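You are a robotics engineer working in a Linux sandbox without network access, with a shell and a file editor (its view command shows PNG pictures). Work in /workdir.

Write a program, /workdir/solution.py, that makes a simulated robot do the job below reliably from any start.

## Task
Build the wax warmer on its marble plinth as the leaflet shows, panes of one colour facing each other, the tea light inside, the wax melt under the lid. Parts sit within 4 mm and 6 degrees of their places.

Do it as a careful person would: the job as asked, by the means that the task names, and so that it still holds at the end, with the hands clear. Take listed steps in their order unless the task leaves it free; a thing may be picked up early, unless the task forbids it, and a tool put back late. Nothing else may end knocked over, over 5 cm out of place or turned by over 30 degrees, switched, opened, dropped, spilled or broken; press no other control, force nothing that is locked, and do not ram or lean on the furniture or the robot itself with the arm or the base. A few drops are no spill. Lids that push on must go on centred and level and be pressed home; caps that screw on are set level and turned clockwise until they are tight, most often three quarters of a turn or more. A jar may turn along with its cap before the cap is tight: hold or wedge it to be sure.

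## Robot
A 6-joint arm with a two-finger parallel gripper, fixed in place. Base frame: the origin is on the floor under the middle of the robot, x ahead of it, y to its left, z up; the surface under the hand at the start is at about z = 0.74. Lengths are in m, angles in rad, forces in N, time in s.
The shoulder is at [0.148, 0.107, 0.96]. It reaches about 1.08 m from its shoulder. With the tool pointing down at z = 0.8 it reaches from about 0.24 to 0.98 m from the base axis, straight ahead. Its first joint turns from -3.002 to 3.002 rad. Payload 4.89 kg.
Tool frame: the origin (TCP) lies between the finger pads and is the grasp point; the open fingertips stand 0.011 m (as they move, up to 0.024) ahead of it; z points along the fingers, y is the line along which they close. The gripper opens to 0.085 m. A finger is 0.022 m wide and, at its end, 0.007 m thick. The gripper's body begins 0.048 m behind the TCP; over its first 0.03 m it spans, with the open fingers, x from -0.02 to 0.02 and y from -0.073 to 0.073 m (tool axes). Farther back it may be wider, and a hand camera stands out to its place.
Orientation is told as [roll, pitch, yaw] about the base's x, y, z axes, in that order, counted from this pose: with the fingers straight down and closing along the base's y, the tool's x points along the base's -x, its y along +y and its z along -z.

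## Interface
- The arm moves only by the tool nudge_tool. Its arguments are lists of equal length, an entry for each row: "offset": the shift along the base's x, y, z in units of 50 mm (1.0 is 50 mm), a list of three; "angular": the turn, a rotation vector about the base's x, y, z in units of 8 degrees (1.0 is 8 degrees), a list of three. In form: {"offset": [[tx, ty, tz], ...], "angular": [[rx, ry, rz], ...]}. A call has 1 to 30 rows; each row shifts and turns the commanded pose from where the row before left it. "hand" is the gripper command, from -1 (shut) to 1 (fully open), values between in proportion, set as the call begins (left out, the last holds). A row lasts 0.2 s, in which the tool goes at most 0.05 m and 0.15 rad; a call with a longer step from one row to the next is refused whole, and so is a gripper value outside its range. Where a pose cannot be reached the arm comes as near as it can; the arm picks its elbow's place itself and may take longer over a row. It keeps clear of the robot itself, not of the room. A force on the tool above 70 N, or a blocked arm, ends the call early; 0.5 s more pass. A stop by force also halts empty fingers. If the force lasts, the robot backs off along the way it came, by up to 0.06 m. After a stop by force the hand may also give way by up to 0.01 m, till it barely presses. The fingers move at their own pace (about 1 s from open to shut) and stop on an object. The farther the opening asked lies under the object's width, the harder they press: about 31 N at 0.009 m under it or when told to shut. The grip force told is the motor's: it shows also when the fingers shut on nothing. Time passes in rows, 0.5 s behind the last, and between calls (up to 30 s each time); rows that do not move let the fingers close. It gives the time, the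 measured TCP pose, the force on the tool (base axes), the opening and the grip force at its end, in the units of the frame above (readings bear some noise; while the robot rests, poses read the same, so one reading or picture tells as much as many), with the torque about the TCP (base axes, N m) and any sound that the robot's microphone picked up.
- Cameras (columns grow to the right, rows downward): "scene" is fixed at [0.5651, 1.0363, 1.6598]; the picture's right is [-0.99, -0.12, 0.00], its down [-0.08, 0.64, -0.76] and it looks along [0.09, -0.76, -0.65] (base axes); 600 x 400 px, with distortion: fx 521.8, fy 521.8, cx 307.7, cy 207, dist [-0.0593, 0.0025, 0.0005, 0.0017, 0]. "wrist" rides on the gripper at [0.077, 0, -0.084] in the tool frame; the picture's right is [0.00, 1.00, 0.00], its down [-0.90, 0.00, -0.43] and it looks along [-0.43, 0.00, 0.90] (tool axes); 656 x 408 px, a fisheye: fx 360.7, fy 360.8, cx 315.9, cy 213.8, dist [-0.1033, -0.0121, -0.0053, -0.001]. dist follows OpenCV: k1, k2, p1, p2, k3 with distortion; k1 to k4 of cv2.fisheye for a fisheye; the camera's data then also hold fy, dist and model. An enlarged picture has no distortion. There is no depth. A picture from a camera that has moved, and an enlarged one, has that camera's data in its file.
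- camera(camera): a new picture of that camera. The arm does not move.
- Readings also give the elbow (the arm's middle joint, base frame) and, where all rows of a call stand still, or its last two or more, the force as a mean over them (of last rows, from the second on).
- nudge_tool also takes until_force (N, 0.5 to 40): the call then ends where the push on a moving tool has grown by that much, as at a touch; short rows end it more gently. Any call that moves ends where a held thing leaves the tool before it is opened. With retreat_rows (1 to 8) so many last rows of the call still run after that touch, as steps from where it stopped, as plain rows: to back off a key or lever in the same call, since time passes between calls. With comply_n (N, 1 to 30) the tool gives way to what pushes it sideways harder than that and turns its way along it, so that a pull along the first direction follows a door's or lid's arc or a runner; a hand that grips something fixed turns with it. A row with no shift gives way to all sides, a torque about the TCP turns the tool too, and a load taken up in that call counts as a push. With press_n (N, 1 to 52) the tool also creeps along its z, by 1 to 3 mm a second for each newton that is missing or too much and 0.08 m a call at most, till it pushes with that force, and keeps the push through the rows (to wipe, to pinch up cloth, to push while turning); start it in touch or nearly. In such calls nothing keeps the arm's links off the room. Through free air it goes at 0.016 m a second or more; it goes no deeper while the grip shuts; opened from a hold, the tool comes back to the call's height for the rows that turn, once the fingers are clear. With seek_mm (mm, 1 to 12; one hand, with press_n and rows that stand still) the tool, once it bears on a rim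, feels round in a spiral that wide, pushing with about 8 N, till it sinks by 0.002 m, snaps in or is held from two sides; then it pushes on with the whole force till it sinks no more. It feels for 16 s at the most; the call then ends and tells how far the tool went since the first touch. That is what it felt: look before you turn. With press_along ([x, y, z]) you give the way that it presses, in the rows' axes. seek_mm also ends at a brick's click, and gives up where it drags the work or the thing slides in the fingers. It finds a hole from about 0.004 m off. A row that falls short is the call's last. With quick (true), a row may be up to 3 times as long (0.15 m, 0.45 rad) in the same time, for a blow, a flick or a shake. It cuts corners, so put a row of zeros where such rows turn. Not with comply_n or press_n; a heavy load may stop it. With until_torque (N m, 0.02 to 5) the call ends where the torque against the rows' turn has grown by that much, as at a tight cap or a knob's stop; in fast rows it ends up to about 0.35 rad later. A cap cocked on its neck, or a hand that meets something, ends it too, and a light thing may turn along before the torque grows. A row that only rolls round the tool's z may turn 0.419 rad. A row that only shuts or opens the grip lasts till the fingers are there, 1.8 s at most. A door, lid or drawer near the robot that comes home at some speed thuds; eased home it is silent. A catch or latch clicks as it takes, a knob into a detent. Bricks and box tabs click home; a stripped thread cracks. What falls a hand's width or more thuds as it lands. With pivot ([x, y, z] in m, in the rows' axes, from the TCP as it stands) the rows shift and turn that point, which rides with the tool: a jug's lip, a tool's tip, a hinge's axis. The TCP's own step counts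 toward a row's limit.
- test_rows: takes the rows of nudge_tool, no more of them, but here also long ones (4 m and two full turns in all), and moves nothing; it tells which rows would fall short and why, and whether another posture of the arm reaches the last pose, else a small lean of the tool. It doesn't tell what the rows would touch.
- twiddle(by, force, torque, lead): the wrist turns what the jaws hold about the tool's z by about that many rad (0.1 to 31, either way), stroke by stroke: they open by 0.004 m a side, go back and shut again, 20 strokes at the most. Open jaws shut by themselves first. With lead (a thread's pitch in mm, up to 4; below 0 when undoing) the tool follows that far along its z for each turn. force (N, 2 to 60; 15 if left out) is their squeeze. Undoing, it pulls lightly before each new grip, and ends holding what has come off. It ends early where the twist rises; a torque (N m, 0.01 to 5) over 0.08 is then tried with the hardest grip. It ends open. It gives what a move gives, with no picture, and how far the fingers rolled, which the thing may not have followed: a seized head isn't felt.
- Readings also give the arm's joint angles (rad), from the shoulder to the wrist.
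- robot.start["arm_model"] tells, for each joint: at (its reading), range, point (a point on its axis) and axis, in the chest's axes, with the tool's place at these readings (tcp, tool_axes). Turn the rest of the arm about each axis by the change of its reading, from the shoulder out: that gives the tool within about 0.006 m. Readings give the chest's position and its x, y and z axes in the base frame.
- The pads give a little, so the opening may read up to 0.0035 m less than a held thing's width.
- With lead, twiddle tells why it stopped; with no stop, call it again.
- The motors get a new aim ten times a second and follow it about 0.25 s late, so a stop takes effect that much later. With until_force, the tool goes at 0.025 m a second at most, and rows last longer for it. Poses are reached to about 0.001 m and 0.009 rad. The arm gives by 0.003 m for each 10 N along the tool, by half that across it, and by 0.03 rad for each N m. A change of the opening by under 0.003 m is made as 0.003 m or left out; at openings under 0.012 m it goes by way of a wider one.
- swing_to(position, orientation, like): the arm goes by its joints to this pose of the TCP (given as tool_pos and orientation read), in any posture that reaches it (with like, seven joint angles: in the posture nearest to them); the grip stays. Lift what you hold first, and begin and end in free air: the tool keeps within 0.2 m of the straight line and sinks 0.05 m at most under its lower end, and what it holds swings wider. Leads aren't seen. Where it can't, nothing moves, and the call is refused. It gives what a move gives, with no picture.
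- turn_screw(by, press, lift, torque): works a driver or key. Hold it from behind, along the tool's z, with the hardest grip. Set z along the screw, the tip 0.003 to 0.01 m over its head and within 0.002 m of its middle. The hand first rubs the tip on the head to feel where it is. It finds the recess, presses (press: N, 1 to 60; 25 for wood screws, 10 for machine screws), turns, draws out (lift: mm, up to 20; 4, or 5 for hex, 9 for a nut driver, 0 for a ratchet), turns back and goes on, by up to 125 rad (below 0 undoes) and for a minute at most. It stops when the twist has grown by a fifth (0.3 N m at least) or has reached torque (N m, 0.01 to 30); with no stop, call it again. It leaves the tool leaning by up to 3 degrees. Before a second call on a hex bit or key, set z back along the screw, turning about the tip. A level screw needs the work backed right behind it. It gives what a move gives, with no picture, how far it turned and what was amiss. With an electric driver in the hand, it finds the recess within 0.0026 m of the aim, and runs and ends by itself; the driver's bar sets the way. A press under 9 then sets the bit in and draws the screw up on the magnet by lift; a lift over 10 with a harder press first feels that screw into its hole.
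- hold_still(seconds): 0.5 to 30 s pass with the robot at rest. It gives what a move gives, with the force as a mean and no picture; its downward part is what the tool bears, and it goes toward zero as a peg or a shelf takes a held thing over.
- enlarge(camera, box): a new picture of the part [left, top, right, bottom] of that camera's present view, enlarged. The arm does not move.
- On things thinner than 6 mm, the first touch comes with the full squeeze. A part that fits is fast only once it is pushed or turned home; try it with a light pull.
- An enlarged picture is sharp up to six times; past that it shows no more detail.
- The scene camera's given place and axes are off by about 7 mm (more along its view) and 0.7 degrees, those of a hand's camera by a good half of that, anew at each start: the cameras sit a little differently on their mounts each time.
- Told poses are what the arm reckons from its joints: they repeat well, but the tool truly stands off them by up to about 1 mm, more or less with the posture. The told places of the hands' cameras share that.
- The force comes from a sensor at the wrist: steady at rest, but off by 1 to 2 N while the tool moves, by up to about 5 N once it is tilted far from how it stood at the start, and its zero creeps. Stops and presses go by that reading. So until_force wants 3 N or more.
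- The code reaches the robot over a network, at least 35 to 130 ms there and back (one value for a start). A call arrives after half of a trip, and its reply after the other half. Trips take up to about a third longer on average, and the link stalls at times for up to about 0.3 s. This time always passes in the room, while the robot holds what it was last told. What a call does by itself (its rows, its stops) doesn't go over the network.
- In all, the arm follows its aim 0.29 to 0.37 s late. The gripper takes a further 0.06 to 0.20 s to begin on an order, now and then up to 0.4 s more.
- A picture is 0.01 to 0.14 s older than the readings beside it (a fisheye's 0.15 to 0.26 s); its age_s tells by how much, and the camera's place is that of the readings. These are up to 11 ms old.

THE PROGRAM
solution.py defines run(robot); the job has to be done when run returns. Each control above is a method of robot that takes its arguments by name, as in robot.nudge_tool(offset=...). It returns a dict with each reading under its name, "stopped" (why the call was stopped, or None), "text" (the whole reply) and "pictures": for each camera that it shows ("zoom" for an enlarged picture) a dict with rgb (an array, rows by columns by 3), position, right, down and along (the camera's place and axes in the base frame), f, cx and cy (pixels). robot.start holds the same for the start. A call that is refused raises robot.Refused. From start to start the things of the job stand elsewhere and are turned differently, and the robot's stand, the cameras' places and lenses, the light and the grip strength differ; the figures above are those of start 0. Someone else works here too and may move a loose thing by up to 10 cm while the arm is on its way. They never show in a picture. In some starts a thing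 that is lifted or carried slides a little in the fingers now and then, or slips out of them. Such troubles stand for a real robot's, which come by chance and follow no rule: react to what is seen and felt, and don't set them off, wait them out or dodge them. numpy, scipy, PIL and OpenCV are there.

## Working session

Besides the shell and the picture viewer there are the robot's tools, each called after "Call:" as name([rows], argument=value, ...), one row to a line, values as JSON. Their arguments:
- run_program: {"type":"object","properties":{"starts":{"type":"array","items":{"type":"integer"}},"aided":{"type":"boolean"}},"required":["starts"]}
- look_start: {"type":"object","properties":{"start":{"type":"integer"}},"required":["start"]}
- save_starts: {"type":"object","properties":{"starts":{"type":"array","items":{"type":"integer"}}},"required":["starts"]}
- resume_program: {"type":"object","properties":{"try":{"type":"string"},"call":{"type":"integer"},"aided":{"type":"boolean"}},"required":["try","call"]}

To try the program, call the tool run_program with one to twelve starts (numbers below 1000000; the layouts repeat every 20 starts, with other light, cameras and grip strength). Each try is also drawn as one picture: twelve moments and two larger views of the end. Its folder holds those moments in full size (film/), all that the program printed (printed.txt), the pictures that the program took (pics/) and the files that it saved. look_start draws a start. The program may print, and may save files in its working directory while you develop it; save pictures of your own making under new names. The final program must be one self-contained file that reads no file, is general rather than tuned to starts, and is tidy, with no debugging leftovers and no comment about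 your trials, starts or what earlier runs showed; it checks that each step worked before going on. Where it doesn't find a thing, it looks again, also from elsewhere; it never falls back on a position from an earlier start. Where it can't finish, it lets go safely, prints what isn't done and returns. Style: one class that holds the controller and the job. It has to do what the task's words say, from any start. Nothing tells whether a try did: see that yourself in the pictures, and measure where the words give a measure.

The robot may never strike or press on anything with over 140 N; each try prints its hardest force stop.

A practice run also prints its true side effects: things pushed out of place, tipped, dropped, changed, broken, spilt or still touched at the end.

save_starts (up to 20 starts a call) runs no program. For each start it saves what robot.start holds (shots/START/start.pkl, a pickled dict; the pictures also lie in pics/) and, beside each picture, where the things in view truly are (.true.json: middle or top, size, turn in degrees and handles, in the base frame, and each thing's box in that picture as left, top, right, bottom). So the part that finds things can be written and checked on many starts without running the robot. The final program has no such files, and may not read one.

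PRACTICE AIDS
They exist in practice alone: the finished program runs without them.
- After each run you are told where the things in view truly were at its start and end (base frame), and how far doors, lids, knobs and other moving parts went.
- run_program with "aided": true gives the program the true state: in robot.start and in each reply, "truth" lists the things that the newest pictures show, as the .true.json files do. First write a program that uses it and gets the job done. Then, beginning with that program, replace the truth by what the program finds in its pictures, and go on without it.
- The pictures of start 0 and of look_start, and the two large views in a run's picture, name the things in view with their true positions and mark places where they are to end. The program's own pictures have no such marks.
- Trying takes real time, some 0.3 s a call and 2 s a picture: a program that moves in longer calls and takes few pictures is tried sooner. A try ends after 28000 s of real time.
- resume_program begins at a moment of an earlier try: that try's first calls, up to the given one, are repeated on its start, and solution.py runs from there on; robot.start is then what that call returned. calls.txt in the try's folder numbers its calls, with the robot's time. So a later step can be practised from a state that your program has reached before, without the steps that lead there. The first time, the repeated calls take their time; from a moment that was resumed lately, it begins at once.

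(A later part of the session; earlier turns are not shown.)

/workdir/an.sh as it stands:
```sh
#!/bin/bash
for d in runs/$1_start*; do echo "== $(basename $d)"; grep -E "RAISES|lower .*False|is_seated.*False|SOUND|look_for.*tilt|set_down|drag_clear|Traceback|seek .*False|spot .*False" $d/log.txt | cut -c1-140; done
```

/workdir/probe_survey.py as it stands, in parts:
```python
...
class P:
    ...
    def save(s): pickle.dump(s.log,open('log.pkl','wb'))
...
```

Call:
run_program(starts=[111,112,114,115,116,117,118,119,120,121,122,126])

```text
start 111: the program ran to its end; ended at 591 s after 284 calls; force stops 0; side effects: none; picture: runs/033_start111/film.png
truly, at the start (base frame, m): marble plinth middle [0.83, -0.24, 0.754], turned -115.0 degrees; grooved post middle [0.632, 0.014, 0.81], turned -84.0 degrees; grooved post middle [0.637, -0.034, 0.81], turned -84.0 degrees; grooved post middle [0.68, 0.019, 0.81], turned -84.0 degrees; grooved post middle [0.685, -0.028, 0.81], turned -84.0 degrees; orange pane middle [0.582, -0.211, 0.792], turned -32.0 degrees; green pane middle [0.56, -0.245, 0.792], turned -32.0 degrees; orange pane middle [0.539, -0.279, 0.792], turned -32.0 degrees; green pane middle [0.518, -0.313, 0.792], turned -32.0 degrees; top frame middle [0.715, 0.168, 0.747], turned 4.0 degrees; candle cup middle [0.819, -0.479, 0.751], turned 71.0 degrees; cream tea light middle [0.616, -0.447, 0.747], turned -91.0 degrees; melting dish middle [0.621, -0.567, 0.753], turned -122.0 degrees; wax melt middle [0.854, -0.568, 0.749], turned 8.0 degrees; pierced lid middle [0.479, 0.207, 0.759], turned 15.0 degrees; post block middle [0.659, -0.007, 0.755], turned -84.0 degrees
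truly, at the end (base frame, m): marble plinth middle [0.83, -0.24, 0.754], turned -115.0 degrees; grooved post middle [0.808, -0.179, 0.81], turned -23.0 degrees; grooved post middle [0.77, -0.263, 0.81], turned -115.0 degrees; grooved post middle [0.891, -0.218, 0.81], turned -115.0 degrees; grooved post middle [0.853, -0.301, 0.81], turned -114.0 degrees; green pane middle [0.789, -0.221, 0.812], turned 65.0 degrees; orange pane middle [0.811, -0.282, 0.812], turned -25.0 degrees; top frame middle [0.831, -0.241, 0.863], turned -24.0 degrees; melting dish middle [0.831, -0.24, 0.875], turned -132.0 degrees; pierced lid middle [0.831, -0.24, 0.9], turned 21.0 degrees; pane stand middle [0.549, -0.263, 0.753], turned -32.0 degrees; post block middle [0.659, -0.007, 0.755], turned -84.0 degrees

start 112: the program ran to its end; ended at 577 s after 289 calls; force stops 0; side effects: none; picture: runs/033_start112/film.png
truly, at the start (base frame, m): marble plinth middle [0.84, 0.028, 0.754], turned 81.0 degrees; grooved post middle [0.589, 0.083, 0.81], turned -97.0 degrees; grooved post middle [0.583, 0.036, 0.81], turned -97.0 degrees; grooved post middle [0.636, 0.078, 0.81], turned -97.0 degrees; grooved post middle [0.631, 0.03, 0.81], turned -97.0 degrees; orange pane middle [0.607, -0.107, 0.792], turned 19.0 degrees; green pane middle [0.62, -0.145, 0.792], turned 19.0 degrees; orange pane middle [0.633, -0.183, 0.792], turned 19.0 degrees; green pane middle [0.646, -0.22, 0.792], turned 19.0 degrees; top frame middle [0.675, 0.245, 0.747], turned 6.0 degrees; candle cup middle [0.738, -0.435, 0.751], turned -48.0 degrees; cream tea light middle [0.446, -0.256, 0.747], turned -67.0 degrees; melting dish middle [0.804, -0.591, 0.753], turned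 173.0 degrees; wax melt middle [0.751, -0.201, 0.749], turned 160.0 degrees; pierced lid middle [0.803, 0.35, 0.759], turned 28.0 degrees; post block middle [0.61, 0.057, 0.755], turned -97.0 degrees
truly, at the end (base frame, m): marble plinth middle [0.84, 0.028, 0.754], turned 81.0 degrees; grooved post middle [0.802, 0.08, 0.81], turned 171.0 degrees; grooved post middle [0.788, -0.011, 0.81], turned -99.0 degrees; grooved post middle [0.893, 0.065, 0.81], turned -99.0 degrees; grooved post middle [0.879, -0.025, 0.81], turned -98.0 degrees; orange pane middle [0.832, -0.018, 0.812], turned -10.0 degrees; orange pane middle [0.847, 0.073, 0.812], turned -9.0 degrees; green pane middle [0.795, 0.035, 0.812], turned 81.0 degrees; top frame middle [0.841, 0.027, 0.863], turned -9.0 degrees; melting dish middle [0.84, 0.027, 0.875], turned 179.0 degrees; pierced lid middle [0.839, 0.027, 0.9], turned 35.0 degrees; post block middle [0.61, 0.057, 0.755], turned -97.0 degrees; pane stand middle [0.626, -0.164, 0.753], turned 19.0 degrees; leaflet middle [1.071, -0.064, 0.873], turned -96.0 degrees

start 114: the program ran to its end; ended at 582 s after 298 calls; force stops 0; side effects: none; picture: runs/033_start114/film.png
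truly, at the start (base frame, m): marble plinth middle [0.832, -0.124, 0.754], turned 13.0 degrees; grooved post middle [0.662, 0.133, 0.81], turned -60.0 degrees; grooved post middle [0.686, 0.092, 0.81], turned -60.0 degrees; grooved post middle [0.703, 0.157, 0.81], turned -60.0 degrees; grooved post middle [0.728, 0.116, 0.81], turned -60.0 degrees; orange pane middle [0.679, -0.183, 0.792], turned -8.0 degrees; green pane middle [0.673, -0.223, 0.792], turned -8.0 degrees; orange pane middle [0.668, -0.263, 0.792], turned -8.0 degrees; green pane middle [0.662, -0.302, 0.792], turned -8.0 degrees; top frame middle [0.62, -0.053, 0.747], turned 155.0 degrees; candle cup middle [0.446, -0.339, 0.751], turned -163.0 degrees; cream tea light middle [0.835, -0.45, 0.747], turned 132.0 degrees; melting dish middle [0.714, -0.4, 0.753], turned 116.0 degrees; wax melt middle [0.831, -0.293, 0.749], turned -16.0 degrees; pierced lid middle [0.661, 0.319, 0.759], turned 141.0 degrees; post block middle [0.695, 0.124, 0.755], turned -60.0 degrees
truly, at the end (base frame, m): marble plinth middle [0.832, -0.124, 0.754], turned 13.0 degrees; grooved post middle [0.777, -0.089, 0.81], turned 12.0 degrees; grooved post middle [0.797, -0.179, 0.81], turned -77.0 degrees; grooved post middle [0.867, -0.069, 0.81], turned -78.0 degrees; grooved post middle [0.887, -0.159, 0.81], turned -76.0 degrees; orange pane middle [0.841, -0.169, 0.812], turned 12.0 degrees; green pane middle [0.787, -0.134, 0.812], turned -78.0 degrees; top frame middle [0.833, -0.125, 0.863], turned -167.0 degrees; melting dish middle [0.833, -0.125, 0.875], turned 114.0 degrees; pierced lid middle [0.833, -0.125, 0.9], turned 139.0 degrees; pane stand middle [0.671, -0.243, 0.753], turned -8.0 degrees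; post block middle [0.695, 0.124, 0.755], turned -60.0 degrees; leaflet middle [1.05, -0.089, 0.873], turned -94.0 degrees

start 115: the program ran to its end; ended at 573 s after 288 calls; force stops 0; side effects: none; picture: runs/033_start115/film.png
truly, at the start (base frame, m): marble plinth middle [0.68, -0.059, 0.754], turned -163.0 degrees; grooved post middle [0.803, 0.012, 0.81], turned -87.0 degrees; grooved post middle [0.805, -0.036, 0.81], turned -87.0 degrees; grooved post middle [0.851, 0.014, 0.81], turned -87.0 degrees; grooved post middle [0.853, -0.034, 0.81], turned -87.0 degrees; orange pane middle [0.714, -0.215, 0.792], turned -1.0 degrees; green pane middle [0.713, -0.255, 0.792], turned -1.0 degrees; orange pane middle [0.712, -0.295, 0.792], turned -1.0 degrees; green pane middle [0.711, -0.335, 0.792], turned -1.0 degrees; top frame middle [0.622, 0.304, 0.747], turned 13.0 degrees; candle cup middle [0.911, -0.422, 0.751], turned -32.0 degrees; cream tea light middle [0.488, -0.214, 0.747], turned -33.0 degrees; melting dish middle [0.59, -0.502, 0.753], turned -68.0 degrees; wax melt middle [0.816, -0.183, 0.749], turned -66.0 degrees; pierced lid middle [0.849, 0.481, 0.759], turned 42.0 degrees; pane stand middle [0.712, -0.275, 0.753], turned -1.0 degrees
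truly, at the end (base frame, m): marble plinth middle [0.68, -0.059, 0.754], turned -163.0 degrees; grooved post middle [0.623, -0.029, 0.81], turned 17.0 degrees; grooved post middle [0.65, -0.117, 0.81], turned -74.0 degrees; grooved post middle [0.711, -0.002, 0.81], turned -73.0 degrees; grooved post middle [0.738, -0.09, 0.81], turned -72.0 degrees; orange pane middle [0.693, -0.104, 0.812], turned 17.0 degrees; green pane middle [0.636, -0.072, 0.812], turned -74.0 degrees; top frame middle [0.681, -0.06, 0.863], turned 17.0 degrees; melting dish middle [0.681, -0.061, 0.875], turned -66.0 degrees; pierced lid middle [0.68, -0.06, 0.9], turned 44.0 degrees; pane stand middle [0.712, -0.275, 0.753], turned -1.0 degrees; post block middle [0.828, -0.011, 0.755], turned -87.0 degrees

start 116: the program ran to its end; ended at 646 s after 331 calls; force stops 0; side effects: none; picture: runs/033_start116/film.png
truly, at the start (base frame, m): marble plinth middle [0.801, -0.15, 0.754], turned -141.0 degrees; grooved post middle [0.567, -0.065, 0.81], turned -64.0 degrees; grooved post middle [0.588, -0.108, 0.81], turned -64.0 degrees; grooved post middle [0.611, -0.044, 0.81], turned -64.0 degrees; grooved post middle [0.631, -0.087, 0.81], turned -64.0 degrees; orange pane middle [0.703, -0.31, 0.792], turned -14.0 degrees; green pane middle [0.693, -0.348, 0.792], turned -14.0 degrees; orange pane middle [0.683, -0.387, 0.792], turned -14.0 degrees; green pane middle [0.673, -0.426, 0.792], turned -14.0 degrees; top frame middle [0.647, 0.165, 0.747], turned 82.0 degrees; candle cup middle [0.832, -0.383, 0.751], turned -35.0 degrees; cream tea light middle [0.483, -0.487, 0.747], turned -72.0 degrees; melting dish middle [0.712, -0.576, 0.753],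 turned 177.0 degrees; wax melt middle [0.519, -0.255, 0.749], turned -125.0 degrees; pierced lid middle [0.559, 0.356, 0.759], turned 131.0 degrees
truly, at the end (base frame, m): marble plinth middle [0.801, -0.15, 0.754], turned -141.0 degrees; grooved post middle [0.736, -0.143, 0.81], turned 38.0 degrees; grooved post middle [0.793, -0.215, 0.81], turned -51.0 degrees; grooved post middle [0.808, -0.085, 0.81], turned -52.0 degrees; grooved post middle [0.865, -0.157, 0.81], turned -49.0 degrees; orange pane middle [0.829, -0.187, 0.812], turned 39.0 degrees; green pane middle [0.764, -0.179, 0.812], turned -51.0 degrees; top frame middle [0.801, -0.15, 0.863], turned 129.0 degrees; melting dish middle [0.801, -0.15, 0.875], turned -149.0 degrees; pierced lid middle [0.801, -0.151, 0.9], turned 123.0 degrees; post block middle [0.599, -0.076, 0.755], turned -64.0 degrees; pane stand middle [0.688, -0.368, 0.753], turned -14.0 degrees; leaflet middle [1.016, -0.234, 0.873], turned -90.0 degrees
Trying again: the fingers could not take the melting dish.

start 117: the program ran to its end; ended at 604 s after 307 calls; force stops 0; side effects: none; picture: runs/033_start117/film.png
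truly, at the start (base frame, m): marble plinth middle [0.836, -0.114, 0.754], turned -103.0 degrees; grooved post middle [0.565, 0.038, 0.81], turned -120.0 degrees; grooved post middle [0.541, -0.004, 0.81], turned -120.0 degrees; grooved post middle [0.607, 0.013, 0.81], turned -120.0 degrees; grooved post middle [0.582, -0.028, 0.81], turned -120.0 degrees; orange pane middle [0.667, -0.106, 0.792], turned 8.0 degrees; green pane middle [0.672, -0.146, 0.792], turned 8.0 degrees; orange pane middle [0.678, -0.186, 0.792], turned 8.0 degrees; green pane middle [0.683, -0.225, 0.792], turned 8.0 degrees; top frame middle [0.779, 0.156, 0.747], turned -79.0 degrees; candle cup middle [0.636, -0.579, 0.751], turned 60.0 degrees; cream tea light middle [0.541, -0.16, 0.747], turned 103.0 degrees; melting dish middle [0.791, -0.298, 0.753], turned -88.0 degrees; wax melt middle [0.631, -0.366, 0.749], turned -68.0 degrees; pierced lid middle [0.525, 0.301, 0.759], turned 10.0 degrees; pane stand middle [0.675, -0.166, 0.753], turned 8.0 degrees
truly, at the end (base frame, m): marble plinth middle [0.836, -0.114, 0.754], turned -103.0 degrees; grooved post middle [0.801, -0.058, 0.81], turned 166.0 degrees; grooved post middle [0.78, -0.148, 0.81], turned -103.0 degrees; grooved post middle [0.891, -0.08, 0.81], turned -104.0 degrees; grooved post middle [0.87, -0.169, 0.81], turned -104.0 degrees; orange pane middle [0.825, -0.158, 0.812], turned -14.0 degrees; green pane middle [0.79, -0.103, 0.812], turned 77.0 degrees; orange pane middle [0.846, -0.069, 0.812], turned -13.0 degrees; top frame middle [0.835, -0.114, 0.863], turned -104.0 degrees; melting dish middle [0.836, -0.114, 0.875], turned -87.0 degrees; pierced lid middle [0.836, -0.114, 0.9], turned 11.0 degrees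; pane stand middle [0.675, -0.166, 0.753], turned 8.0 degrees; post block middle [0.574, 0.005, 0.755], turned -120.0 degrees

start 118: the program ran to its end; ended at 634 s after 306 calls; force stops 0; side effects: none; picture: runs/033_start118/film.png
truly, at the start (base frame, m): marble plinth middle [0.442, -0.092, 0.754], turned 180.0 degrees; grooved post middle [0.547, 0.102, 0.81], turned -87.0 degrees; grooved post middle [0.549, 0.054, 0.81], turned -87.0 degrees; grooved post middle [0.595, 0.104, 0.81], turned -87.0 degrees; grooved post middle [0.597, 0.056, 0.81], turned -87.0 degrees; orange pane middle [0.638, -0.137, 0.792], turned 13.0 degrees; green pane middle [0.647, -0.176, 0.792], turned 13.0 degrees; orange pane middle [0.656, -0.215, 0.792], turned 13.0 degrees; green pane middle [0.665, -0.254, 0.792], turned 13.0 degrees; top frame middle [0.724, 0.058, 0.747], turned -109.0 degrees; candle cup middle [0.482, -0.408, 0.751], turned -53.0 degrees; cream tea light middle [0.592, -0.43, 0.747], turned -124.0 degrees; melting dish middle [0.687, -0.463, 0.753], turned 13.0 degrees; wax melt middle [0.631, -0.342, 0.749], turned -139.0 degrees; pierced lid middle [0.721, 0.371, 0.759], turned -27.0 degrees; pane stand middle [0.651, -0.196, 0.753], turned 13.0 degrees
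truly, at the end (base frame, m): marble plinth middle [0.442, -0.092, 0.754], turned 180.0 degrees; grooved post middle [0.396, -0.045, 0.81], turned 1.0 degrees; grooved post middle [0.395, -0.137, 0.81], turned -92.0 degrees; grooved post middle [0.488, -0.046, 0.81], turned -90.0 degrees; grooved post middle [0.488, -0.138, 0.81], turned -91.0 degrees; orange pane middle [0.442, -0.138, 0.812], turned 0.0 degrees; orange pane middle [0.442, -0.046, 0.812], turned 0.0 degrees; green pane middle [0.396, -0.092, 0.812], turned 90.0 degrees; top frame middle [0.442, -0.092, 0.863], turned -91.0 degrees; melting dish middle [0.443, -0.093, 0.875], turned 12.0 degrees; pierced lid middle [0.443, -0.092, 0.9], turned -27.0 degrees
Trying again: the lid is not where it was.

start 119: the program ran to its end; ended at 671 s after 319 calls; force stops 0; side effects: none; picture: runs/033_start119/film.png
truly, at the start (base frame, m): marble plinth middle [0.423, -0.047, 0.754], turned 96.0 degrees; grooved post middle [0.548, 0.097, 0.81], turned -81.0 degrees; grooved post middle [0.556, 0.049, 0.81], turned -81.0 degrees; grooved post middle [0.596, 0.104, 0.81], turned -81.0 degrees; grooved post middle [0.603, 0.057, 0.81], turned -81.0 degrees; orange pane middle [0.66, -0.084, 0.792], turned -32.0 degrees; green pane middle [0.639, -0.118, 0.792], turned -32.0 degrees; orange pane middle [0.618, -0.152, 0.792], turned -32.0 degrees; green pane middle [0.597, -0.186, 0.792], turned -32.0 degrees; top frame middle [0.657, 0.244, 0.747], turned -8.0 degrees; candle cup middle [0.511, -0.364, 0.751], turned 146.0 degrees; cream tea light middle [0.663, -0.337, 0.747], turned 173.0 degrees; melting dish middle [0.585, -0.466, 0.753], turned 112.0 degrees;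 wax melt middle [0.282, -0.245, 0.749], turned 138.0 degrees; pierced lid middle [0.49, 0.41, 0.759], turned 130.0 degrees; post block middle [0.576, 0.077, 0.755], turned -81.0 degrees
truly, at the end (base frame, m): marble plinth middle [0.423, -0.047, 0.754], turned 96.0 degrees; grooved post middle [0.373, -0.006, 0.81], turned 7.0 degrees; grooved post middle [0.383, -0.098, 0.81], turned -84.0 degrees; grooved post middle [0.464, 0.004, 0.81], turned -85.0 degrees; grooved post middle [0.474, -0.088, 0.81], turned -83.0 degrees; orange pane middle [0.418, -0.001, 0.812], turned 6.0 degrees; green pane middle [0.378, -0.051, 0.812], turned -84.0 degrees; orange pane middle [0.427, -0.093, 0.812], turned 6.0 degrees; top frame middle [0.423, -0.047, 0.863], turned 6.0 degrees; melting dish middle [0.424, -0.047, 0.875], turned 118.0 degrees; pierced lid middle [0.423, -0.047, 0.9], turned 136.0 degrees
Trying again: the green pane has left the fingers.

start 120: the program ran to its end; ended at 575 s after 284 calls; force stops 0; side effects: none; picture: runs/033_start120/film.png
truly, at the start (base frame, m): marble plinth middle [0.599, -0.003, 0.754], turned -107.0 degrees; grooved post middle [0.799, 0.057, 0.81], turned -96.0 degrees; grooved post middle [0.794, 0.009, 0.81], turned -96.0 degrees; grooved post middle [0.847, 0.052, 0.81], turned -96.0 degrees; grooved post middle [0.842, 0.004, 0.81], turned -96.0 degrees; orange pane middle [0.727, -0.133, 0.792], turned -6.0 degrees; green pane middle [0.723, -0.173, 0.792], turned -6.0 degrees; orange pane middle [0.718, -0.213, 0.792], turned -6.0 degrees; green pane middle [0.714, -0.253, 0.792], turned -6.0 degrees; top frame middle [0.796, 0.243, 0.747], turned 0.0 degrees; candle cup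 middle [0.841, -0.182, 0.751], turned -55.0 degrees; cream tea light middle [0.608, -0.326, 0.747], turned -103.0 degrees; melting dish middle [0.772, -0.363, 0.753], turned 82.0 degrees; wax melt middle [0.845, -0.475, 0.749], turned -151.0 degrees; pierced lid middle [0.772, 0.398, 0.759], turned 169.0 degrees
truly, at the end (base frame, m): marble plinth middle [0.599, -0.003, 0.754], turned -107.0 degrees; grooved post middle [0.569, 0.055, 0.81], turned 163.0 degrees; grooved post middle [0.542, -0.034, 0.81], turned -107.0 degrees; grooved post middle [0.657, 0.028, 0.81], turned -107.0 degrees; grooved post middle [0.63, -0.061, 0.81], turned -107.0 degrees; orange pane middle [0.585, -0.047, 0.812], turned -17.0 degrees; orange pane middle [0.612, 0.042, 0.812], turned -17.0 degrees; top frame middle [0.599, -0.002, 0.863], turned -17.0 degrees; melting dish middle [0.599, -0.003, 0.875], turned 80.0 degrees; pierced lid middle [0.599, -0.003, 0.9], turned 167.0 degrees; pane stand middle [0.72, -0.193, 0.753], turned -6.0 degrees

start 121: the program ran to its end; ended at 1421 s after 701 calls; force stops 0; side effects: none; picture: runs/033_start121/film.png
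truly, at the start (base frame, m): marble plinth middle [0.811, -0.029, 0.754], turned 96.0 degrees; grooved post middle [0.548, 0.081, 0.81], turned -73.0 degrees; grooved post middle [0.562, 0.035, 0.81], turned -73.0 degrees; grooved post middle [0.594, 0.095, 0.81], turned -73.0 degrees; grooved post middle [0.608, 0.049, 0.81], turned -73.0 degrees; orange pane middle [0.73, -0.19, 0.792], turned -12.0 degrees; green pane middle [0.722, -0.229, 0.792], turned -12.0 degrees; orange pane middle [0.714, -0.268, 0.792], turned -12.0 degrees; green pane middle [0.706, -0.308, 0.792], turned -12.0 degrees; top frame middle [0.639, 0.272, 0.747], turned 36.0 degrees; candle cup middle [0.579, -0.062, 0.751], turned -78.0 degrees; cream tea light middle [0.547, -0.301, 0.747], turned -10.0 degrees; melting dish middle [0.443, -0.107, 0.753], turned -3.0 degrees; wax melt middle [0.714, -0.456, 0.749], turned -170.0 degrees; pierced lid middle [0.61, 0.458, 0.759], turned -76.0 degrees
truly, at the end (base frame, m): marble plinth middle [0.811, -0.029, 0.754], turned 96.0 degrees; grooved post middle [0.76, 0.012, 0.81], turned 6.0 degrees; grooved post middle [0.77, -0.08, 0.81], turned -84.0 degrees; grooved post middle [0.852, 0.022, 0.81], turned -85.0 degrees; grooved post middle [0.862, -0.07, 0.81], turned -82.0 degrees; orange pane middle [0.815, -0.075, 0.812], turned 6.0 degrees; orange pane middle [0.805, 0.016, 0.812], turned 6.0 degrees; green pane middle [0.765, -0.034, 0.812], turned 96.0 degrees; top frame middle [0.811, -0.029, 0.863], turned 7.0 degrees; melting dish middle [0.811, -0.029, 0.875], turned 4.0 degrees; pierced lid middle [0.811, -0.029, 0.9], turned -69.0 degrees; post block middle [0.578, 0.065, 0.755], turned -73.0 degrees; pane stand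 middle [0.717, -0.249, 0.753], turned -12.0 degrees
Trying again: the candle cup is not where it was.
Trying again: the candle cup has left the fingers.
Trying again: the orange pane has left the fingers.
Trying again: the orange pane does not go in.
Trying again: the orange pane does not go in.
Trying again: the orange pane does not go in.
Trying again: the orange pane is not where it was.
Trying again: the orange pane is not where it was.
Trying again: the fingers could not take the green pane.
Trying again: the fingers could not take the green pane.
Trying again: the fingers could not take the green pane.

start 122: the program ran to its end; ended at 576 s after 278 calls; force stops 0; side effects: none; picture: runs/033_start122/film.png
truly, at the start (base frame, m): marble plinth middle [0.712, -0.002, 0.754], turned 64.0 degrees; grooved post middle [0.694, 0.181, 0.81], turned -67.0 degrees; grooved post middle [0.712, 0.137, 0.81], turned -67.0 degrees; grooved post middle [0.738, 0.2, 0.81], turned -67.0 degrees; grooved post middle [0.756, 0.156, 0.81], turned -67.0 degrees; orange pane middle [0.552, -0.032, 0.792], turned -14.0 degrees; green pane middle [0.542, -0.071, 0.792], turned -14.0 degrees; orange pane middle [0.532, -0.109, 0.792], turned -14.0 degrees; green pane middle [0.522, -0.148, 0.792], turned -14.0 degrees; top frame middle [0.617, 0.419, 0.747], turned 147.0 degrees; candle cup middle [0.795, -0.245, 0.751], turned -142.0 degrees; cream tea light middle [0.451, -0.468, 0.747], turned 126.0 degrees; melting dish middle [0.665, -0.509, 0.753], turned 13.0 degrees; wax melt middle [0.666, -0.297, 0.749], turned -19.0 degrees; pierced lid middle [0.477, 0.123, 0.759], turned 146.0 degrees
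truly, at the end (base frame, m): marble plinth middle [0.712, -0.002, 0.754], turned 64.0 degrees; grooved post middle [0.69, 0.06, 0.81], turned -24.0 degrees; grooved post middle [0.65, -0.023, 0.81], turned -117.0 degrees; grooved post middle [0.773, 0.02, 0.81], turned -116.0 degrees; grooved post middle [0.733, -0.063, 0.81], turned -115.0 degrees; orange pane middle [0.691, -0.044, 0.812], turned -25.0 degrees; top frame middle [0.711, -0.002, 0.863], turned 154.0 degrees; melting dish middle [0.711, -0.002, 0.875], turned 2.0 degrees; pierced lid middle [0.711, -0.002, 0.9], turned 151.0 degrees; pane stand middle [0.537, -0.09, 0.753], turned -14.0 degrees; post block middle [0.725, 0.169, 0.755], turned -67.0 degrees

start 126: the program ran to its end; ended at 562 s after 288 calls; force stops 0; side effects: none; picture: runs/033_start126/film.png
truly, at the start (base frame, m): marble plinth middle [0.772, -0.16, 0.754], turned -93.0 degrees; grooved post middle [0.594, -0.054, 0.81], turned -122.0 degrees; grooved post middle [0.569, -0.095, 0.81], turned -122.0 degrees; grooved post middle [0.635, -0.079, 0.81], turned -122.0 degrees; grooved post middle [0.61, -0.12, 0.81], turned -122.0 degrees; orange pane middle [0.738, -0.285, 0.792], turned 6.0 degrees; green pane middle [0.742, -0.325, 0.792], turned 6.0 degrees; orange pane middle [0.746, -0.365, 0.792], turned 6.0 degrees; green pane middle [0.75, -0.405, 0.792], turned 6.0 degrees; top frame middle [0.576, 0.133, 0.747], turned -158.0 degrees; candle cup middle [0.889, -0.322, 0.751], turned 9.0 degrees; cream tea light middle [0.701, -0.636, 0.747], turned 171.0 degrees; melting dish middle [0.569, -0.503, 0.753], turned 5.0 degrees; wax melt middle [0.622, -0.376, 0.749], turned -90.0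 degrees; pierced lid middle [0.721, 0.302, 0.759], turned -14.0 degrees
truly, at the end (base frame, m): marble plinth middle [0.772, -0.16, 0.754], turned -93.0 degrees; grooved post middle [0.729, -0.111, 0.81], turned 177.0 degrees; grooved post middle [0.724, -0.203, 0.81], turned -94.0 degrees; grooved post middle [0.821, -0.117, 0.81], turned -93.0 degrees; grooved post middle [0.816, -0.209, 0.81], turned -93.0 degrees; orange pane middle [0.769, -0.206, 0.812], turned -4.0 degrees; green pane middle [0.727, -0.157, 0.812], turned 87.0 degrees; top frame middle [0.773, -0.16, 0.863], turned 177.0 degrees; melting dish middle [0.773, -0.16, 0.875], turned 2.0 degrees; pierced lid middle [0.772, -0.16, 0.9], turned -17.0 degrees; post block middle [0.602, -0.087, 0.755], turned -122.0 degrees; pane stand middle [0.744, -0.345, 0.753], turned 6.0 degrees
```

```bash
cd /workdir && ./an.sh 033 | cut -c1-130; grep -h top_is_askew runs/033_*/log.txt | cut -c1-90
```

```text
== 033_start111
== 033_start112
== 033_start114
  79.9   lower candle cup False cpu 0.0
== 033_start115
== 033_start116
 178.0   lower post False cpu 0.0
 506.2 take RAISES the fingers could not take the melting dish
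 525.4   look_for melting dish ([656.0, -596.0, 753.0, 0.0, 0.0, -0.0], 'tilt 0', None) cpu 1.1
== 033_start117
 572.9   lower lid False cpu 0.0
== 033_start118
 557.0   spot lid (False, [720.0, 370.0, 740.0, 0.0, 0.0, 0.0]) cpu 0.4
 557.0 approach RAISES the lid is not where it was
 579.2   look_for lid ([726.0, 308.0, 759.0, 0.0, 0.0, 0.0], 'tilt 0', None) cpu 1.3
== 033_start119
 421.5 travel RAISES the green pane has left the fingers
 421.5 put RAISES the green pane has left the fingers
 455.8   look_for green pane ([595.4, -188.7, 791.4, 4.1, -1.3, -31.5], 'tilt 4', 'pane stand') cpu 14.7
== 033_start120
== 033_start121
  62.3   spot candle cup (False, [578.0, -64.0, 740.0, 0.0, 0.0, 0.0]) cpu 0.3
  62.3 approach RAISES the candle cup is not where it was
  84.1   look_for candle cup ([510.0, -36.0, 751.5, 0.0, 0.0, 0.0], 'tilt 0', None) cpu 0.5
 103.4 travel RAISES the candle cup has left the fingers
 103.4 put RAISES the candle cup has left the fingers
 123.4   look_for candle cup ([518.0, -98.0, 751.5, -0.0, -0.0, 15.0], 'tilt 0', None) cpu 0.5
 352.3 SOUND ['heard: thud']
 352.3 travel RAISES the orange pane has left the fingers
 352.3 put RAISES the orange pane has left the fingers
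 387.1   look_for orange pane ([932.8, -221.2, 741.5, 74.6, 60.2, 60.2], 'tilt 90', None) cpu 15.3
 435.1   lower orange pane False cpu 0.0
 445.8   lower orange pane False cpu 0.0
 467.7 put RAISES the orange pane does not go in
 467.7 set_down
 551.5   lower orange pane False cpu 0.0
 560.2   lower orange pane False cpu 0.0
 568.7   lower orange pane False cpu 0.0
 577.2   lower orange pane False cpu 0.0
 585.7   lower orange pane False cpu 0.0
 593.9   lower orange pane False cpu 0.0
 599.1   lower orange pane False cpu 0.0
 604.3   lower orange pane False cpu 0.0
 612.2   lower orange pane False cpu 0.0
 612.2 put RAISES the orange pane does not go in
 612.2 set_down RAISES the orange pane does not go in
 612.2 set_down
 621.3   lower orange pane False cpu 0.0
 631.6   lower orange pane False cpu 0.0
 655.1 put RAISES the orange pane does not go in
 655.1 set_down RAISES the orange pane does not go in
 655.1 set_down
 666.1 SOUND ['heard: thud']
 675.6   lower orange pane False cpu 0.0
 698.0   spot orange pane (False, [713.4, -268.3, 748.0, -0.0, 0.0, -11.6]) cpu 0.4
 698.0 approach RAISES the orange pane is not where it was
 719.2   look_for orange pane ([712.0, -265.6, 792.0, -0.0, 0.0, -11.6], 'tilt 0', 'pane stand') cpu 3.9
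 729.7   spot orange pane (False, [713.7, -268.4, 748.0, -0.0, 0.0, -11.6]) cpu 0.5
 729.7 approach RAISES the orange pane is not where it was
 764.0   look_for orange pane ([686.6, -310.0, 767.5, 0.5, -127.1, -127.1], 'tilt 90', None) cpu 15.2
 808.1 SOUND ['heard: thud']
 821.4   lower orange pane False cpu 0.0
 829.9   lower orange pane False cpu 0.0
 838.4   lower orange pane False cpu 0.0
 962.6 take RAISES the fingers could not take the green pane
 982.5   look_for green pane ([704.0, -309.2, 792.0, 0.0, -0.0, -11.5], 'tilt 0', 'pane stand') cpu 3.8
1006.7 take RAISES the fingers could not take the green pane
1039.2   look_for green pane ([571.2, -176.2, 741.5, 88.4, 19.9, 19.9], 'tilt 90', None) cpu 15.2
1076.2 take RAISES the fingers could not take the green pane
1110.8   look_for green pane ([583.2, -172.2, 741.5, -88.4, -19.6, 19.6], 'tilt 90', None) cpu 16.8
== 033_start122
== 033_start126
 586.0   top_is_askew lid (False, 'frame', [0.1, -0.0], 'lid', [0.3, 0.3]) cpu 3.2
 572.4   top_is_askew lid (False, 'frame', [1.2, -0.5], 'lid', [-0.2, 0.1]) cpu 3.1
 577.3   top_is_askew lid (False, 'frame', [0.4, -0.6], 'lid', [1.1, -1.6]) cpu 3.0
 568.3   top_is_askew lid (False, 'frame', [0.7, -1.4], 'lid', [0.6, -1.6]) cpu 2.7
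 641.6   top_is_askew lid (False, 'frame', [0.1, 0.4], 'lid', [-0.1, -0.2]) cpu 2.9
 599.4   top_is_askew lid (False, 'frame', [0.3, -0.8], 'lid', [1.3, -0.8]) cpu 2.9
 629.5   top_is_askew lid (False, 'frame', [0.5, -0.7], 'lid', [1.0, -1.1]) cpu 3.1
 666.2   top_is_askew lid (False, 'frame', [0.0, -0.1], 'lid', [0.2, -0.4]) cpu 3.4
 570.1   top_is_askew lid (False, 'frame', [-0.0, 0.3], 'lid', [-0.0, -0.6]) cpu 2.7
1416.3   top_is_askew lid (False, 'frame', [0.3, -0.1], 'lid', [0.9, -0.3]) cpu 2.8
 570.5   top_is_askew lid (False, 'frame', [-0.6, -0.2], 'lid', [-1.0, -0.4]) cpu 2.9
 557.1   top_is_askew lid (False, 'frame', [0.3, -0.3], 'lid', [0.3, -0.1]) cpu 2.9
```

```bash
cd /workdir && awk '$1>=387 && $1<=700' runs/033_start121/log.txt | grep -vE "settle|set_opening" | cut -c1-135 | head -150
```

```text
 387.1   fit#58 288 [5, 5, 5, 7, 7, 7] d [-10.5, 12.4, 4.9, 7.9, 7.9, -2.0] q 0.19 n 481
 387.1   fit#59 288 [5, 5, 5, 7, 7, 7] d [-0.5, -3.1, -2.5, -0.9, 1.2, 1.6] q 0.68 n 496
 387.1   fit#60 288 [5, 5, 5, 7, 7, 7] d [-2.8, 6.4, -3.6, 3.4, 1.5, 5.3] q 0.37 n 496
 387.1   fit#61 288 [5, 5, 5, 7, 7, 7] d [2.8, -2.1, 0.6, 0.8, 0.6, 0.0] q 0.68 n 496
 387.1   fit#62 288 [5, 5, 5, 7, 7, 7] d [3.7, 9.0, -0.3, 7.4, -0.3, -2.1] q 0.35 n 496
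 387.1   fit#63 288 [5, 5, 5, 7, 7, 7] d [-0.8, 3.8, -2.3, 1.4, 0.8, -2.8] q 0.68 n 496
 387.1   fit#64 288 [5, 5, 5, 7, 7, 7] d [5.8, 3.0, 4.1, 2.3, 1.0, 2.9] q 0.29 n 496
 387.1   fit#65 288 [5, 5, 5, 7, 7, 7] d [-8.2, -3.1, -0.2, -2.5, 8.1, -0.2] q 0.68 n 496
 387.1   fit#66 288 [5, 5, 5, 7, 7, 7] d [-10.0, 10.0, -4.6, 6.4, 8.3, 3.6] q 0.37 n 496
 387.1   fit#67 288 [5, 5, 5, 7, 7, 7] d [3.0, 0.7, -3.6, 1.2, 1.8, -2.1] q 0.33 n 496
 387.1   fit#68 288 [5, 5, 5, 7, 7, 7] d [-1.9, 2.3, 0.6, 2.6, 1.8, 1.1] q 0.68 n 496
 387.1   fit#69 288 [5, 5, 5, 7, 7, 7] d [-2.0, 3.5, -0.8, -1.2, 4.6, 6.1] q 0.68 n 496
 387.1   fit#70 288 [5, 5, 5, 7, 7, 7] d [-5.7, 2.7, 6.2, 8.5, 4.3, -3.3] q 0.36 n 496
 387.1   fit#71 288 [5, 5, 5, 7, 7, 7] d [5.1, -1.8, 1.8, -0.7, -4.8, 0.5] q 0.68 n 496
 387.1   fit#72 288 [5, 5, 5, 7, 7, 7] d [7.6, 9.7, -1.6, 7.0, -6.0, -3.8] q 0.33 n 496
 387.1   fit#73 288 [5, 5, 5, 7, 7, 7] d [-4.6, -6.2, 1.4, -4.0, 8.5, -1.9] q 0.67 n 496
 387.1   fit#74 288 [5, 5, 5, 7, 7, 7] d [-11.3, 4.5, -0.8, 3.8, 8.3, 5.0] q 0.36 n 496
 387.1   fit#75 288 [5, 5, 5, 7, 7, 7] d [-4.3, -9.1, -0.7, -5.3, 3.8, 4.4] q 0.68 n 496
 387.1   fit#76 288 [5, 5, 5, 7, 7, 7] d [-6.7, 16.3, -4.0, 11.6, 4.7, 1.4] q 0.36 n 496
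 387.1   fit#77 288 [5, 5, 5, 7, 7, 7] d [-2.4, 1.7, -0.3, -0.7, 0.0, -0.3] q 0.68 n 496
 387.1   fit#78 288 [5, 5, 5, 7, 7, 7] d [-3.2, 1.6, 1.9, 6.8, -0.4, -5.7] q 0.40 n 496
 387.1   fit#79 288 [26.666666666666668, 1.0, 29.333333333333332, 1.4, 1.4, 1.4] d [0.0, -0.0, 0.0, -0.0, -0.0, 0.0] q 0.68 n 496
 387.1   fit#80 288 [5, 5, 5, 7, 7, 7] d [0.0, -0.0, 0.0, -0.0, -0.0, 0.0] q 0.68 n 496
 387.1   fit#81 288 [2.5, 2.5, 2.5, 3.5, 3.5, 3.5] d [0.0, -0.0, 0.0, -0.0, -0.0, 0.0] q 0.68 n 496
 387.1   look_for orange pane ([932.8, -221.2, 741.5, 74.6, 60.2, 60.2], 'tilt 90', None) cpu 15.3
 387.1 approach orange pane
 387.1   choose_grip orange pane (0.08, [0.0, 15.1, 56.9, -52.8, 52.8, 78.3], 'pane stand') cpu 0.2
 407.2   travel [902.3, -213.0, 803.0, -2.4, -22.0, -12.2] cpu 0.1
 407.2   spot orange pane (True, [975.8, -230.5, 741.5, 63.1, -78.1, -78.1]) cpu 0.0
 407.2 take orange pane
 413.7   feel (False, 'left', [-0.3, -0.1, -0.1], 'F', [-0.3, -1.0, -0.9], [0.09, -0.07, 0.05]) cpu 0.0
 417.5   feel (False, 'left', [-0.3, -0.4, 0.2], 'F', [0.1, -1.5, -1.9], [0.15, -0.04, 0.07]) cpu 0.0
 417.5 put orange pane
 425.7   travel [709.7, -283.7, 848.2, 59.4, 48.5, -88.3] cpu 0.1
 425.7   fit#82 288 [1, 8, 22, 1, 1, 1] d [-0.2, -0.1, -0.5, -0.3, 0.0, 0.1] q 0.85 n 124
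 425.7   fit#83 288 [1, 12, 22, 20, 1, 1] d [-0.2, -0.1, -0.5, -0.3, 0.0, 0.1] q 0.85 n 124
 425.7   measure_hold (None, [47.6, 0.2, -35.9, 52.6, -52.6, -78.3]) cpu 0.4
 425.7   fit#84 448 [4.0, 4.0, 0.0, 0.0, 0.0, 1.5] d [-0.3, -1.1, 0.0, -0.0, 0.0, 0.0] q 0.94 n 68
 433.2   feel (True, 'left', [-20.6, -0.2, 7.6], 'F', [-4.5, -0.2, 1.2], [-0.12, -0.23, -0.43]) cpu 0.0
 435.1   lower orange pane False cpu 0.0
 436.5   travel [709.2, -283.0, 848.8, 59.6, 48.9, -88.1] cpu 0.0
 436.5   fit#85 288 [1, 8, 22, 1, 1, 1] d [-0.1, 0.4, 0.2, 0.1, 0.0, 0.0] q 0.84 n 124
 436.5   fit#86 288 [1, 12, 22, 20, 1, 1] d [-0.1, 0.4, 0.2, 0.1, 0.0, 0.0] q 0.84 n 124
 436.5   measure_hold (None, [47.6, 0.3, -35.5, 52.6, -52.7, -78.2]) cpu 0.4
 436.5   fit#87 448 [4.0, 4.0, 0.0, 0.0, 0.0, 1.5] d [-0.2, 0.1, 0.0, -0.0, 0.0, -0.1] q 0.78 n 58
 443.8   feel (True, 'left', [-19.6, -0.4, 7.4], 'F', [-4.0, 0.9, -0.8], [-0.09, -0.19, -0.44]) cpu 0.0
 445.8   lower orange pane False cpu 0.0
 447.1   travel [708.9, -282.9, 848.2, 59.5, 48.5, -88.4] cpu 0.0
 447.1   fit#88 288 [1, 8, 22, 1, 1, 1] d [-1.1, -2.0, 0.6, -1.8, 0.9, -0.3] q 0.78 n 121
 447.1   fit#89 288 [1, 12, 22, 20, 1, 1] d [-1.1, -2.0, 0.6, -1.9, 0.9, -0.3] q 0.79 n 121
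 447.1   measure_hold (None, [46.3, 1.4, -37.1, 51.9, -50.5, -78.6]) cpu 0.4
 447.1   fit#90 448 [4.0, 4.0, 0.0, 0.0, 0.0, 1.5] d [0.2, 3.0, 0.0, -0.0, -0.0, -0.0] q 0.32 n 59
 447.1 find
 447.1 survey
 467.7   seek pane stand (True, [716.0, -250.0, 740.0, -0.0, -0.0, -11.6]) cpu 4.2
 467.7 put RAISES the orange pane does not go in
 467.7 set_down
 467.7 put orange pane
 480.3   travel [708.0, -285.1, 847.2, 57.4, 47.9, -89.5] cpu 0.2
 480.3   fit#91 288 [1, 8, 22, 1, 1, 1] d [0.3, -0.2, -0.0, 0.1, -0.2, 0.0] q 0.77 n 122
 480.3   fit#92 288 [1, 12, 22, 20, 1, 1] d [0.3, -0.2, -0.0, 0.1, -0.2, 0.0] q 0.77 n 122
 480.3   measure_hold (None, [46.2, 1.1, -37.3, 51.9, -50.8, -78.6]) cpu 0.4
 480.3   fit#93 448 [4.0, 4.0, 0.0, 0.0, 0.0, 1.5] d [1.1, -0.4, -0.0, 0.0, 0.0, 0.1] q 0.28 n 72
 480.3 find
 480.3 survey
 499.0   seek pane stand (True, [716.0, -252.0, 740.0, -0.0, -0.0, -11.6]) cpu 4.2
 511.5   travel [707.1, -287.0, 848.2, 57.3, 48.0, -89.1] cpu 0.2
 511.5   fit#94 288 [1, 8, 22, 1, 1, 1] d [0.4, 0.6, 0.0, 0.1, -0.3, 0.2] q 0.79 n 124
 511.5   fit#95 288 [1, 12, 22, 20, 1, 1] d [0.4, 0.6, 0.0, 0.1, -0.3, 0.2] q 0.79 n 124
 511.5   measure_hold (None, [46.5, 0.7, -36.7, 51.7, -51.2, -78.6]) cpu 0.4
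 511.5   fit#96 448 [4.0, 4.0, 0.0, 0.0, 0.0, 1.5] d [0.6, 2.0, -0.0, 0.0, -0.0, 0.1] q 0.35 n 60
 511.5 find
 511.5 survey
 532.0   seek pane stand (True, [716.0, -250.0, 740.0, 0.0, -0.0, -11.6]) cpu 3.9
 544.0   travel [708.2, -285.5, 848.2, 57.7, 47.5, -89.3] cpu 0.2
 544.0   fit#97 288 [1, 8, 22, 1, 1, 1] d [0.8, -4.3, -1.1, -1.5, 0.0, 0.1] q 0.66 n 122
 544.0   fit#98 288 [1, 12, 22, 20, 1, 1] d [0.9, -4.5, -1.5, -3.2, -1.0, 0.2] q 0.94 n 122
 544.0   measure_hold (None, [45.7, -0.1, -41.1, 50.4, -50.0, -79.1]) cpu 0.4
 544.0   fit#99 448 [4.0, 4.0, 0.0, 0.0, 0.0, 1.5] d [1.0, 0.6, 0.0, -0.0, 0.0, 0.0] q 0.55 n 71
 549.6   feel (True, 'left', [-19.1, 0.2, 9.0], 'F', [-3.4, 1.1, -0.1], [-0.07, -0.24, -0.34]) cpu 0.0
 551.5   lower orange pane False cpu 0.0
 558.3   feel (True, 'left', [-19.7, -0.6, 9.2], 'F', [-3.3, 0.6, 0.0], [-0.04, -0.31, -0.38]) cpu 0.0
 560.2   lower orange pane False cpu 0.0
 566.8   feel (True, 'left', [-19.6, 0.2, 9.3], 'F', [-3.2, 1.2, -0.1], [-0.03, -0.27, -0.34]) cpu 0.0
 568.7   lower orange pane False cpu 0.0
 575.3   feel (True, 'left', [-18.7, 0.2, 9.0], 'F', [-3.2, 0.9, 0.2], [-0.03, -0.26, -0.31]) cpu 0.0
 577.2   lower orange pane False cpu 0.0
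 583.8   feel (True, 'left', [-18.9, 0.0, 9.9], 'F', [-3.8, 1.6, 0.2], [-0.12, -0.25, -0.4]) cpu 0.0
 585.7   lower orange pane False cpu 0.0
 592.0   feel (True, 'left', [-19.8, -0.7, 9.3], 'F', [-3.5, 0.5, 0.4], [-0.06, -0.3, -0.4]) cpu 0.0
 593.9   lower orange pane False cpu 0.0
 597.2   feel (True, 'left', [-19.8, -0.0, 9.3], 'F', [-3.0, 1.1, 0.5], [-0.05, -0.27, -0.34]) cpu 0.0
 599.1   lower orange pane False cpu 0.0
 602.4   feel (True, 'left', [-19.2, -0.2, 9.4], 'F', [-3.0, 0.6, 0.8], [-0.06, -0.3, -0.37]) cpu 0.0
 604.3   lower orange pane False cpu 0.0
 610.3   feel (True, 'left', [-21.1, -0.7, 10.2], 'F', [-3.9, 0.7, -0.4], [-0.02, -0.26, -0.39]) cpu 0.0
 612.2   lower orange pane False cpu 0.0
 612.2 put RAISES the orange pane does not go in
 612.2 set_down RAISES the orange pane does not go in
 612.2 set_down
 612.2 put orange pane
 613.6   travel [710.5, -286.4, 850.5, 56.3, 46.3, -90.2] cpu 0.0
 613.6   fit#100 288 [1, 8, 22, 1, 1, 1] d [-1.5, -0.4, -2.7, -1.4, 0.1, 0.4] q 0.92 n 121
 613.6   fit#101 288 [1, 12, 22, 20, 1, 1] d [-1.5, -0.4, -2.7, -1.4, 0.1, 0.4] q 0.92 n 121
 613.6   measure_hold (None, [48.0, 1.4, -42.6, 49.3, -49.0, -79.1]) cpu 0.4
 613.6   fit#102 448 [4.0, 4.0, 0.0, 0.0, 0.0, 1.5] d [0.0, 0.0, -0.0, -0.0, 0.0, 0.0] q 0.59 n 75
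 619.2   feel (True, 'left', [-16.0, -0.2, 8.2], 'F', [-3.7, 1.3, 0.5], [-0.15, -0.26, -0.39]) cpu 0.0
 621.3   lower orange pane False cpu 0.0
 622.6   travel [708.9, -285.2, 852.3, 55.3, 45.7, -90.6] cpu 0.0
 622.6   fit#103 288 [1, 8, 22, 1, 1, 1] d [-0.5, -0.1, 0.6, -0.1, 0.0, 0.1] q 0.92 n 121
 622.6   fit#104 288 [1, 12, 22, 20, 1, 1] d [-0.5, -0.1, 0.6, -0.1, 0.0, 0.1] q 0.92 n 121
 622.6   measure_hold (None, [47.4, 1.9, -42.5, 49.2, -49.0, -79.0]) cpu 0.4
 622.6   fit#105 448 [4.0, 4.0, 0.0, 0.0, 0.0, 1.5] d [0.3, 4.5, 0.0, -0.0, -0.0, -0.0] q 0.52 n 64
 629.7   feel (True, 'left', [-18.7, -0.6, 9.6], 'F', [-3.4, 0.9, -0.2], [-0.09, -0.21, -0.36]) cpu 0.0
 631.6   lower orange pane False cpu 0.0
 633.0   travel [709.5, -280.8, 852.9, 55.2, 44.8, -91.2] cpu 0.0
 633.0   fit#106 288 [1, 8, 22, 1, 1, 1] d [0.2, 0.5, 0.5, 0.2, -0.0, 0.3] q 0.92 n 121
 633.0   fit#107 288 [1, 12, 22, 20, 1, 1] d [0.3, 0.3, -0.2, 0.1, -0.0, 0.2] q 0.87 n 121
 633.0   measure_hold (None, [47.2, 1.7, -41.8, 49.2, -49.3, -78.7]) cpu 0.4
 633.0   fit#108 448 [4.0, 4.0, 0.0, 0.0, 0.0, 1.5] d [-0.0, 0.7, 0.0, -0.0, 0.0, -0.2] q 0.40 n 81
 633.0 find
 633.0 survey
 655.1   seek pane stand (True, [714.0, -250.0, 740.0, 0.0, -0.0, -11.6]) cpu 4.0
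 655.1 put RAISES the orange pane does not go in
 655.1 set_down RAISES the orange pane does not go in
 655.1 set_down
 655.1 put orange pane
 666.1 SOUND ['heard: thud']
 667.2   travel [704.8, -285.7, 852.3, 55.4, 45.3, -91.0] cpu 0.2
 667.2   fit#109 288 [1, 8, 22, 1, 1, 1] d [0.8, 6.5, -18.3, 0.4, -0.6, -1.0] q 0.44 n 105
 667.2   fit#110 288 [1, 12, 22, 20, 1, 1] d [-0.1, 7.4, -15.0, -3.2, 0.3, -0.7] q 0.47 n 109
 667.2   measure_hold (None, [47.2, 1.7, -41.8, 49.2, -49.3, -78.7]) cpu 0.4
 667.2   fit#111 448 [4.0, 4.0, 0.0, 0.0, 0.0, 1.5] d [3.2, 0.8, 0.0, -0.0, 0.0, -0.0] q 0.49 n 77
 673.9   feel (True, 'left', [-22.9, 0.5, 11.4], 'F', [-3.5, 1.0, 1.3], [-0.11, -0.24, -0.38]) cpu 0.0
 675.6   lower orange pane False cpu 0.0
 676.9   travel [708.5, -284.7, 851.1, 55.7, 45.8, -90.9] cpu 0.0
 676.9   fit#112 288 [1, 8, 22, 1, 1, 1] d [0.8, 2.5, -18.7, -0.8, -0.4, -0.6] q 0.42 n 115
 676.9   fit#113 288 [1, 12, 22, 20, 1, 1] d [0.2, 4.1, -13.5, -6.2, 0.2, -0.3] q 0.46 n 114
 676.9   measure_hold (None, [61.2, 1.6, -44.2, 44.6, -44.3, -80.8]) cpu 0.4
 676.9   fit#114 448 [4.0, 4.0, 0.0, 0.0, 0.0, 1.5] d [-0.4, 0.2, 0.0, -0.0, 0.0, 0.0] q 0.55 n 77
 685.8   feel (True, 'left', [-6.9, 0.5, 4.3], 'F', [-3.0, 0.8, 0.9], [-0.13, -0.29, -0.28]) cpu 0.0
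 685.8   lower orange pane True cpu 0.0
 690.3 approach orange pane
 690.3   choose_grip orange pane (0.003, [0.0, 0.0, 87.4, 0.0, 0.0, 0.0], 'plinth') cpu 0.0
 698.0   travel [712.8, -270.4, 886.5, 0.0, 0.3, -11.7] cpu 0.0
 698.0   fit#115 448 [8, 8, 0, 0, 0, 4] d [0.3, 0.9, -0.0, -0.0, 0.0, 0.1] q 0.63 n 186
 698.0   fit#116 288 [2, 2, 0, 2, 2, 3] d [0.4, -0.7, 0.0, -0.9, 0.0, 2.9] q 0.11 n 81
 698.0   spot orange pane (False, [713.4, -268.3, 748.0, -0.0, 0.0, -11.6]) cpu 0.4
 698.0 approach RAISES the orange pane is not where it was
 698.0 look_for orange pane
```

```bash
cd /workdir && ls runs/033_start121/film; python -c "
from PIL import Image
import glob
ims=[Image.open('runs/033_start121/fit%03d.jpg'%n).resize((520,520)) for n in (83,84,98,99)]
s=Image.new('RGB',(4*520,520+400))
for k,i in enumerate(ims): s.paste(i,(k*520,0))
f=sorted(glob.glob('runs/033_start121/film/*'))
print([Image.open(x).size for x in f[:1]])
for k,j in enumerate((4,5,6)): s.paste(Image.open(f[j]).resize((600,400)),(k*600,520))
s.save('v32.png')"
```

```text
00_0s.png
01_38s.png
02_98s.png
03_142s.png
04_226s.png
05_319s.png
06_510s.png
07_705s.png
08_875s.png
09_1024s.png
10_1262s.png
11_1421s.png
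[(640, 400)]
```

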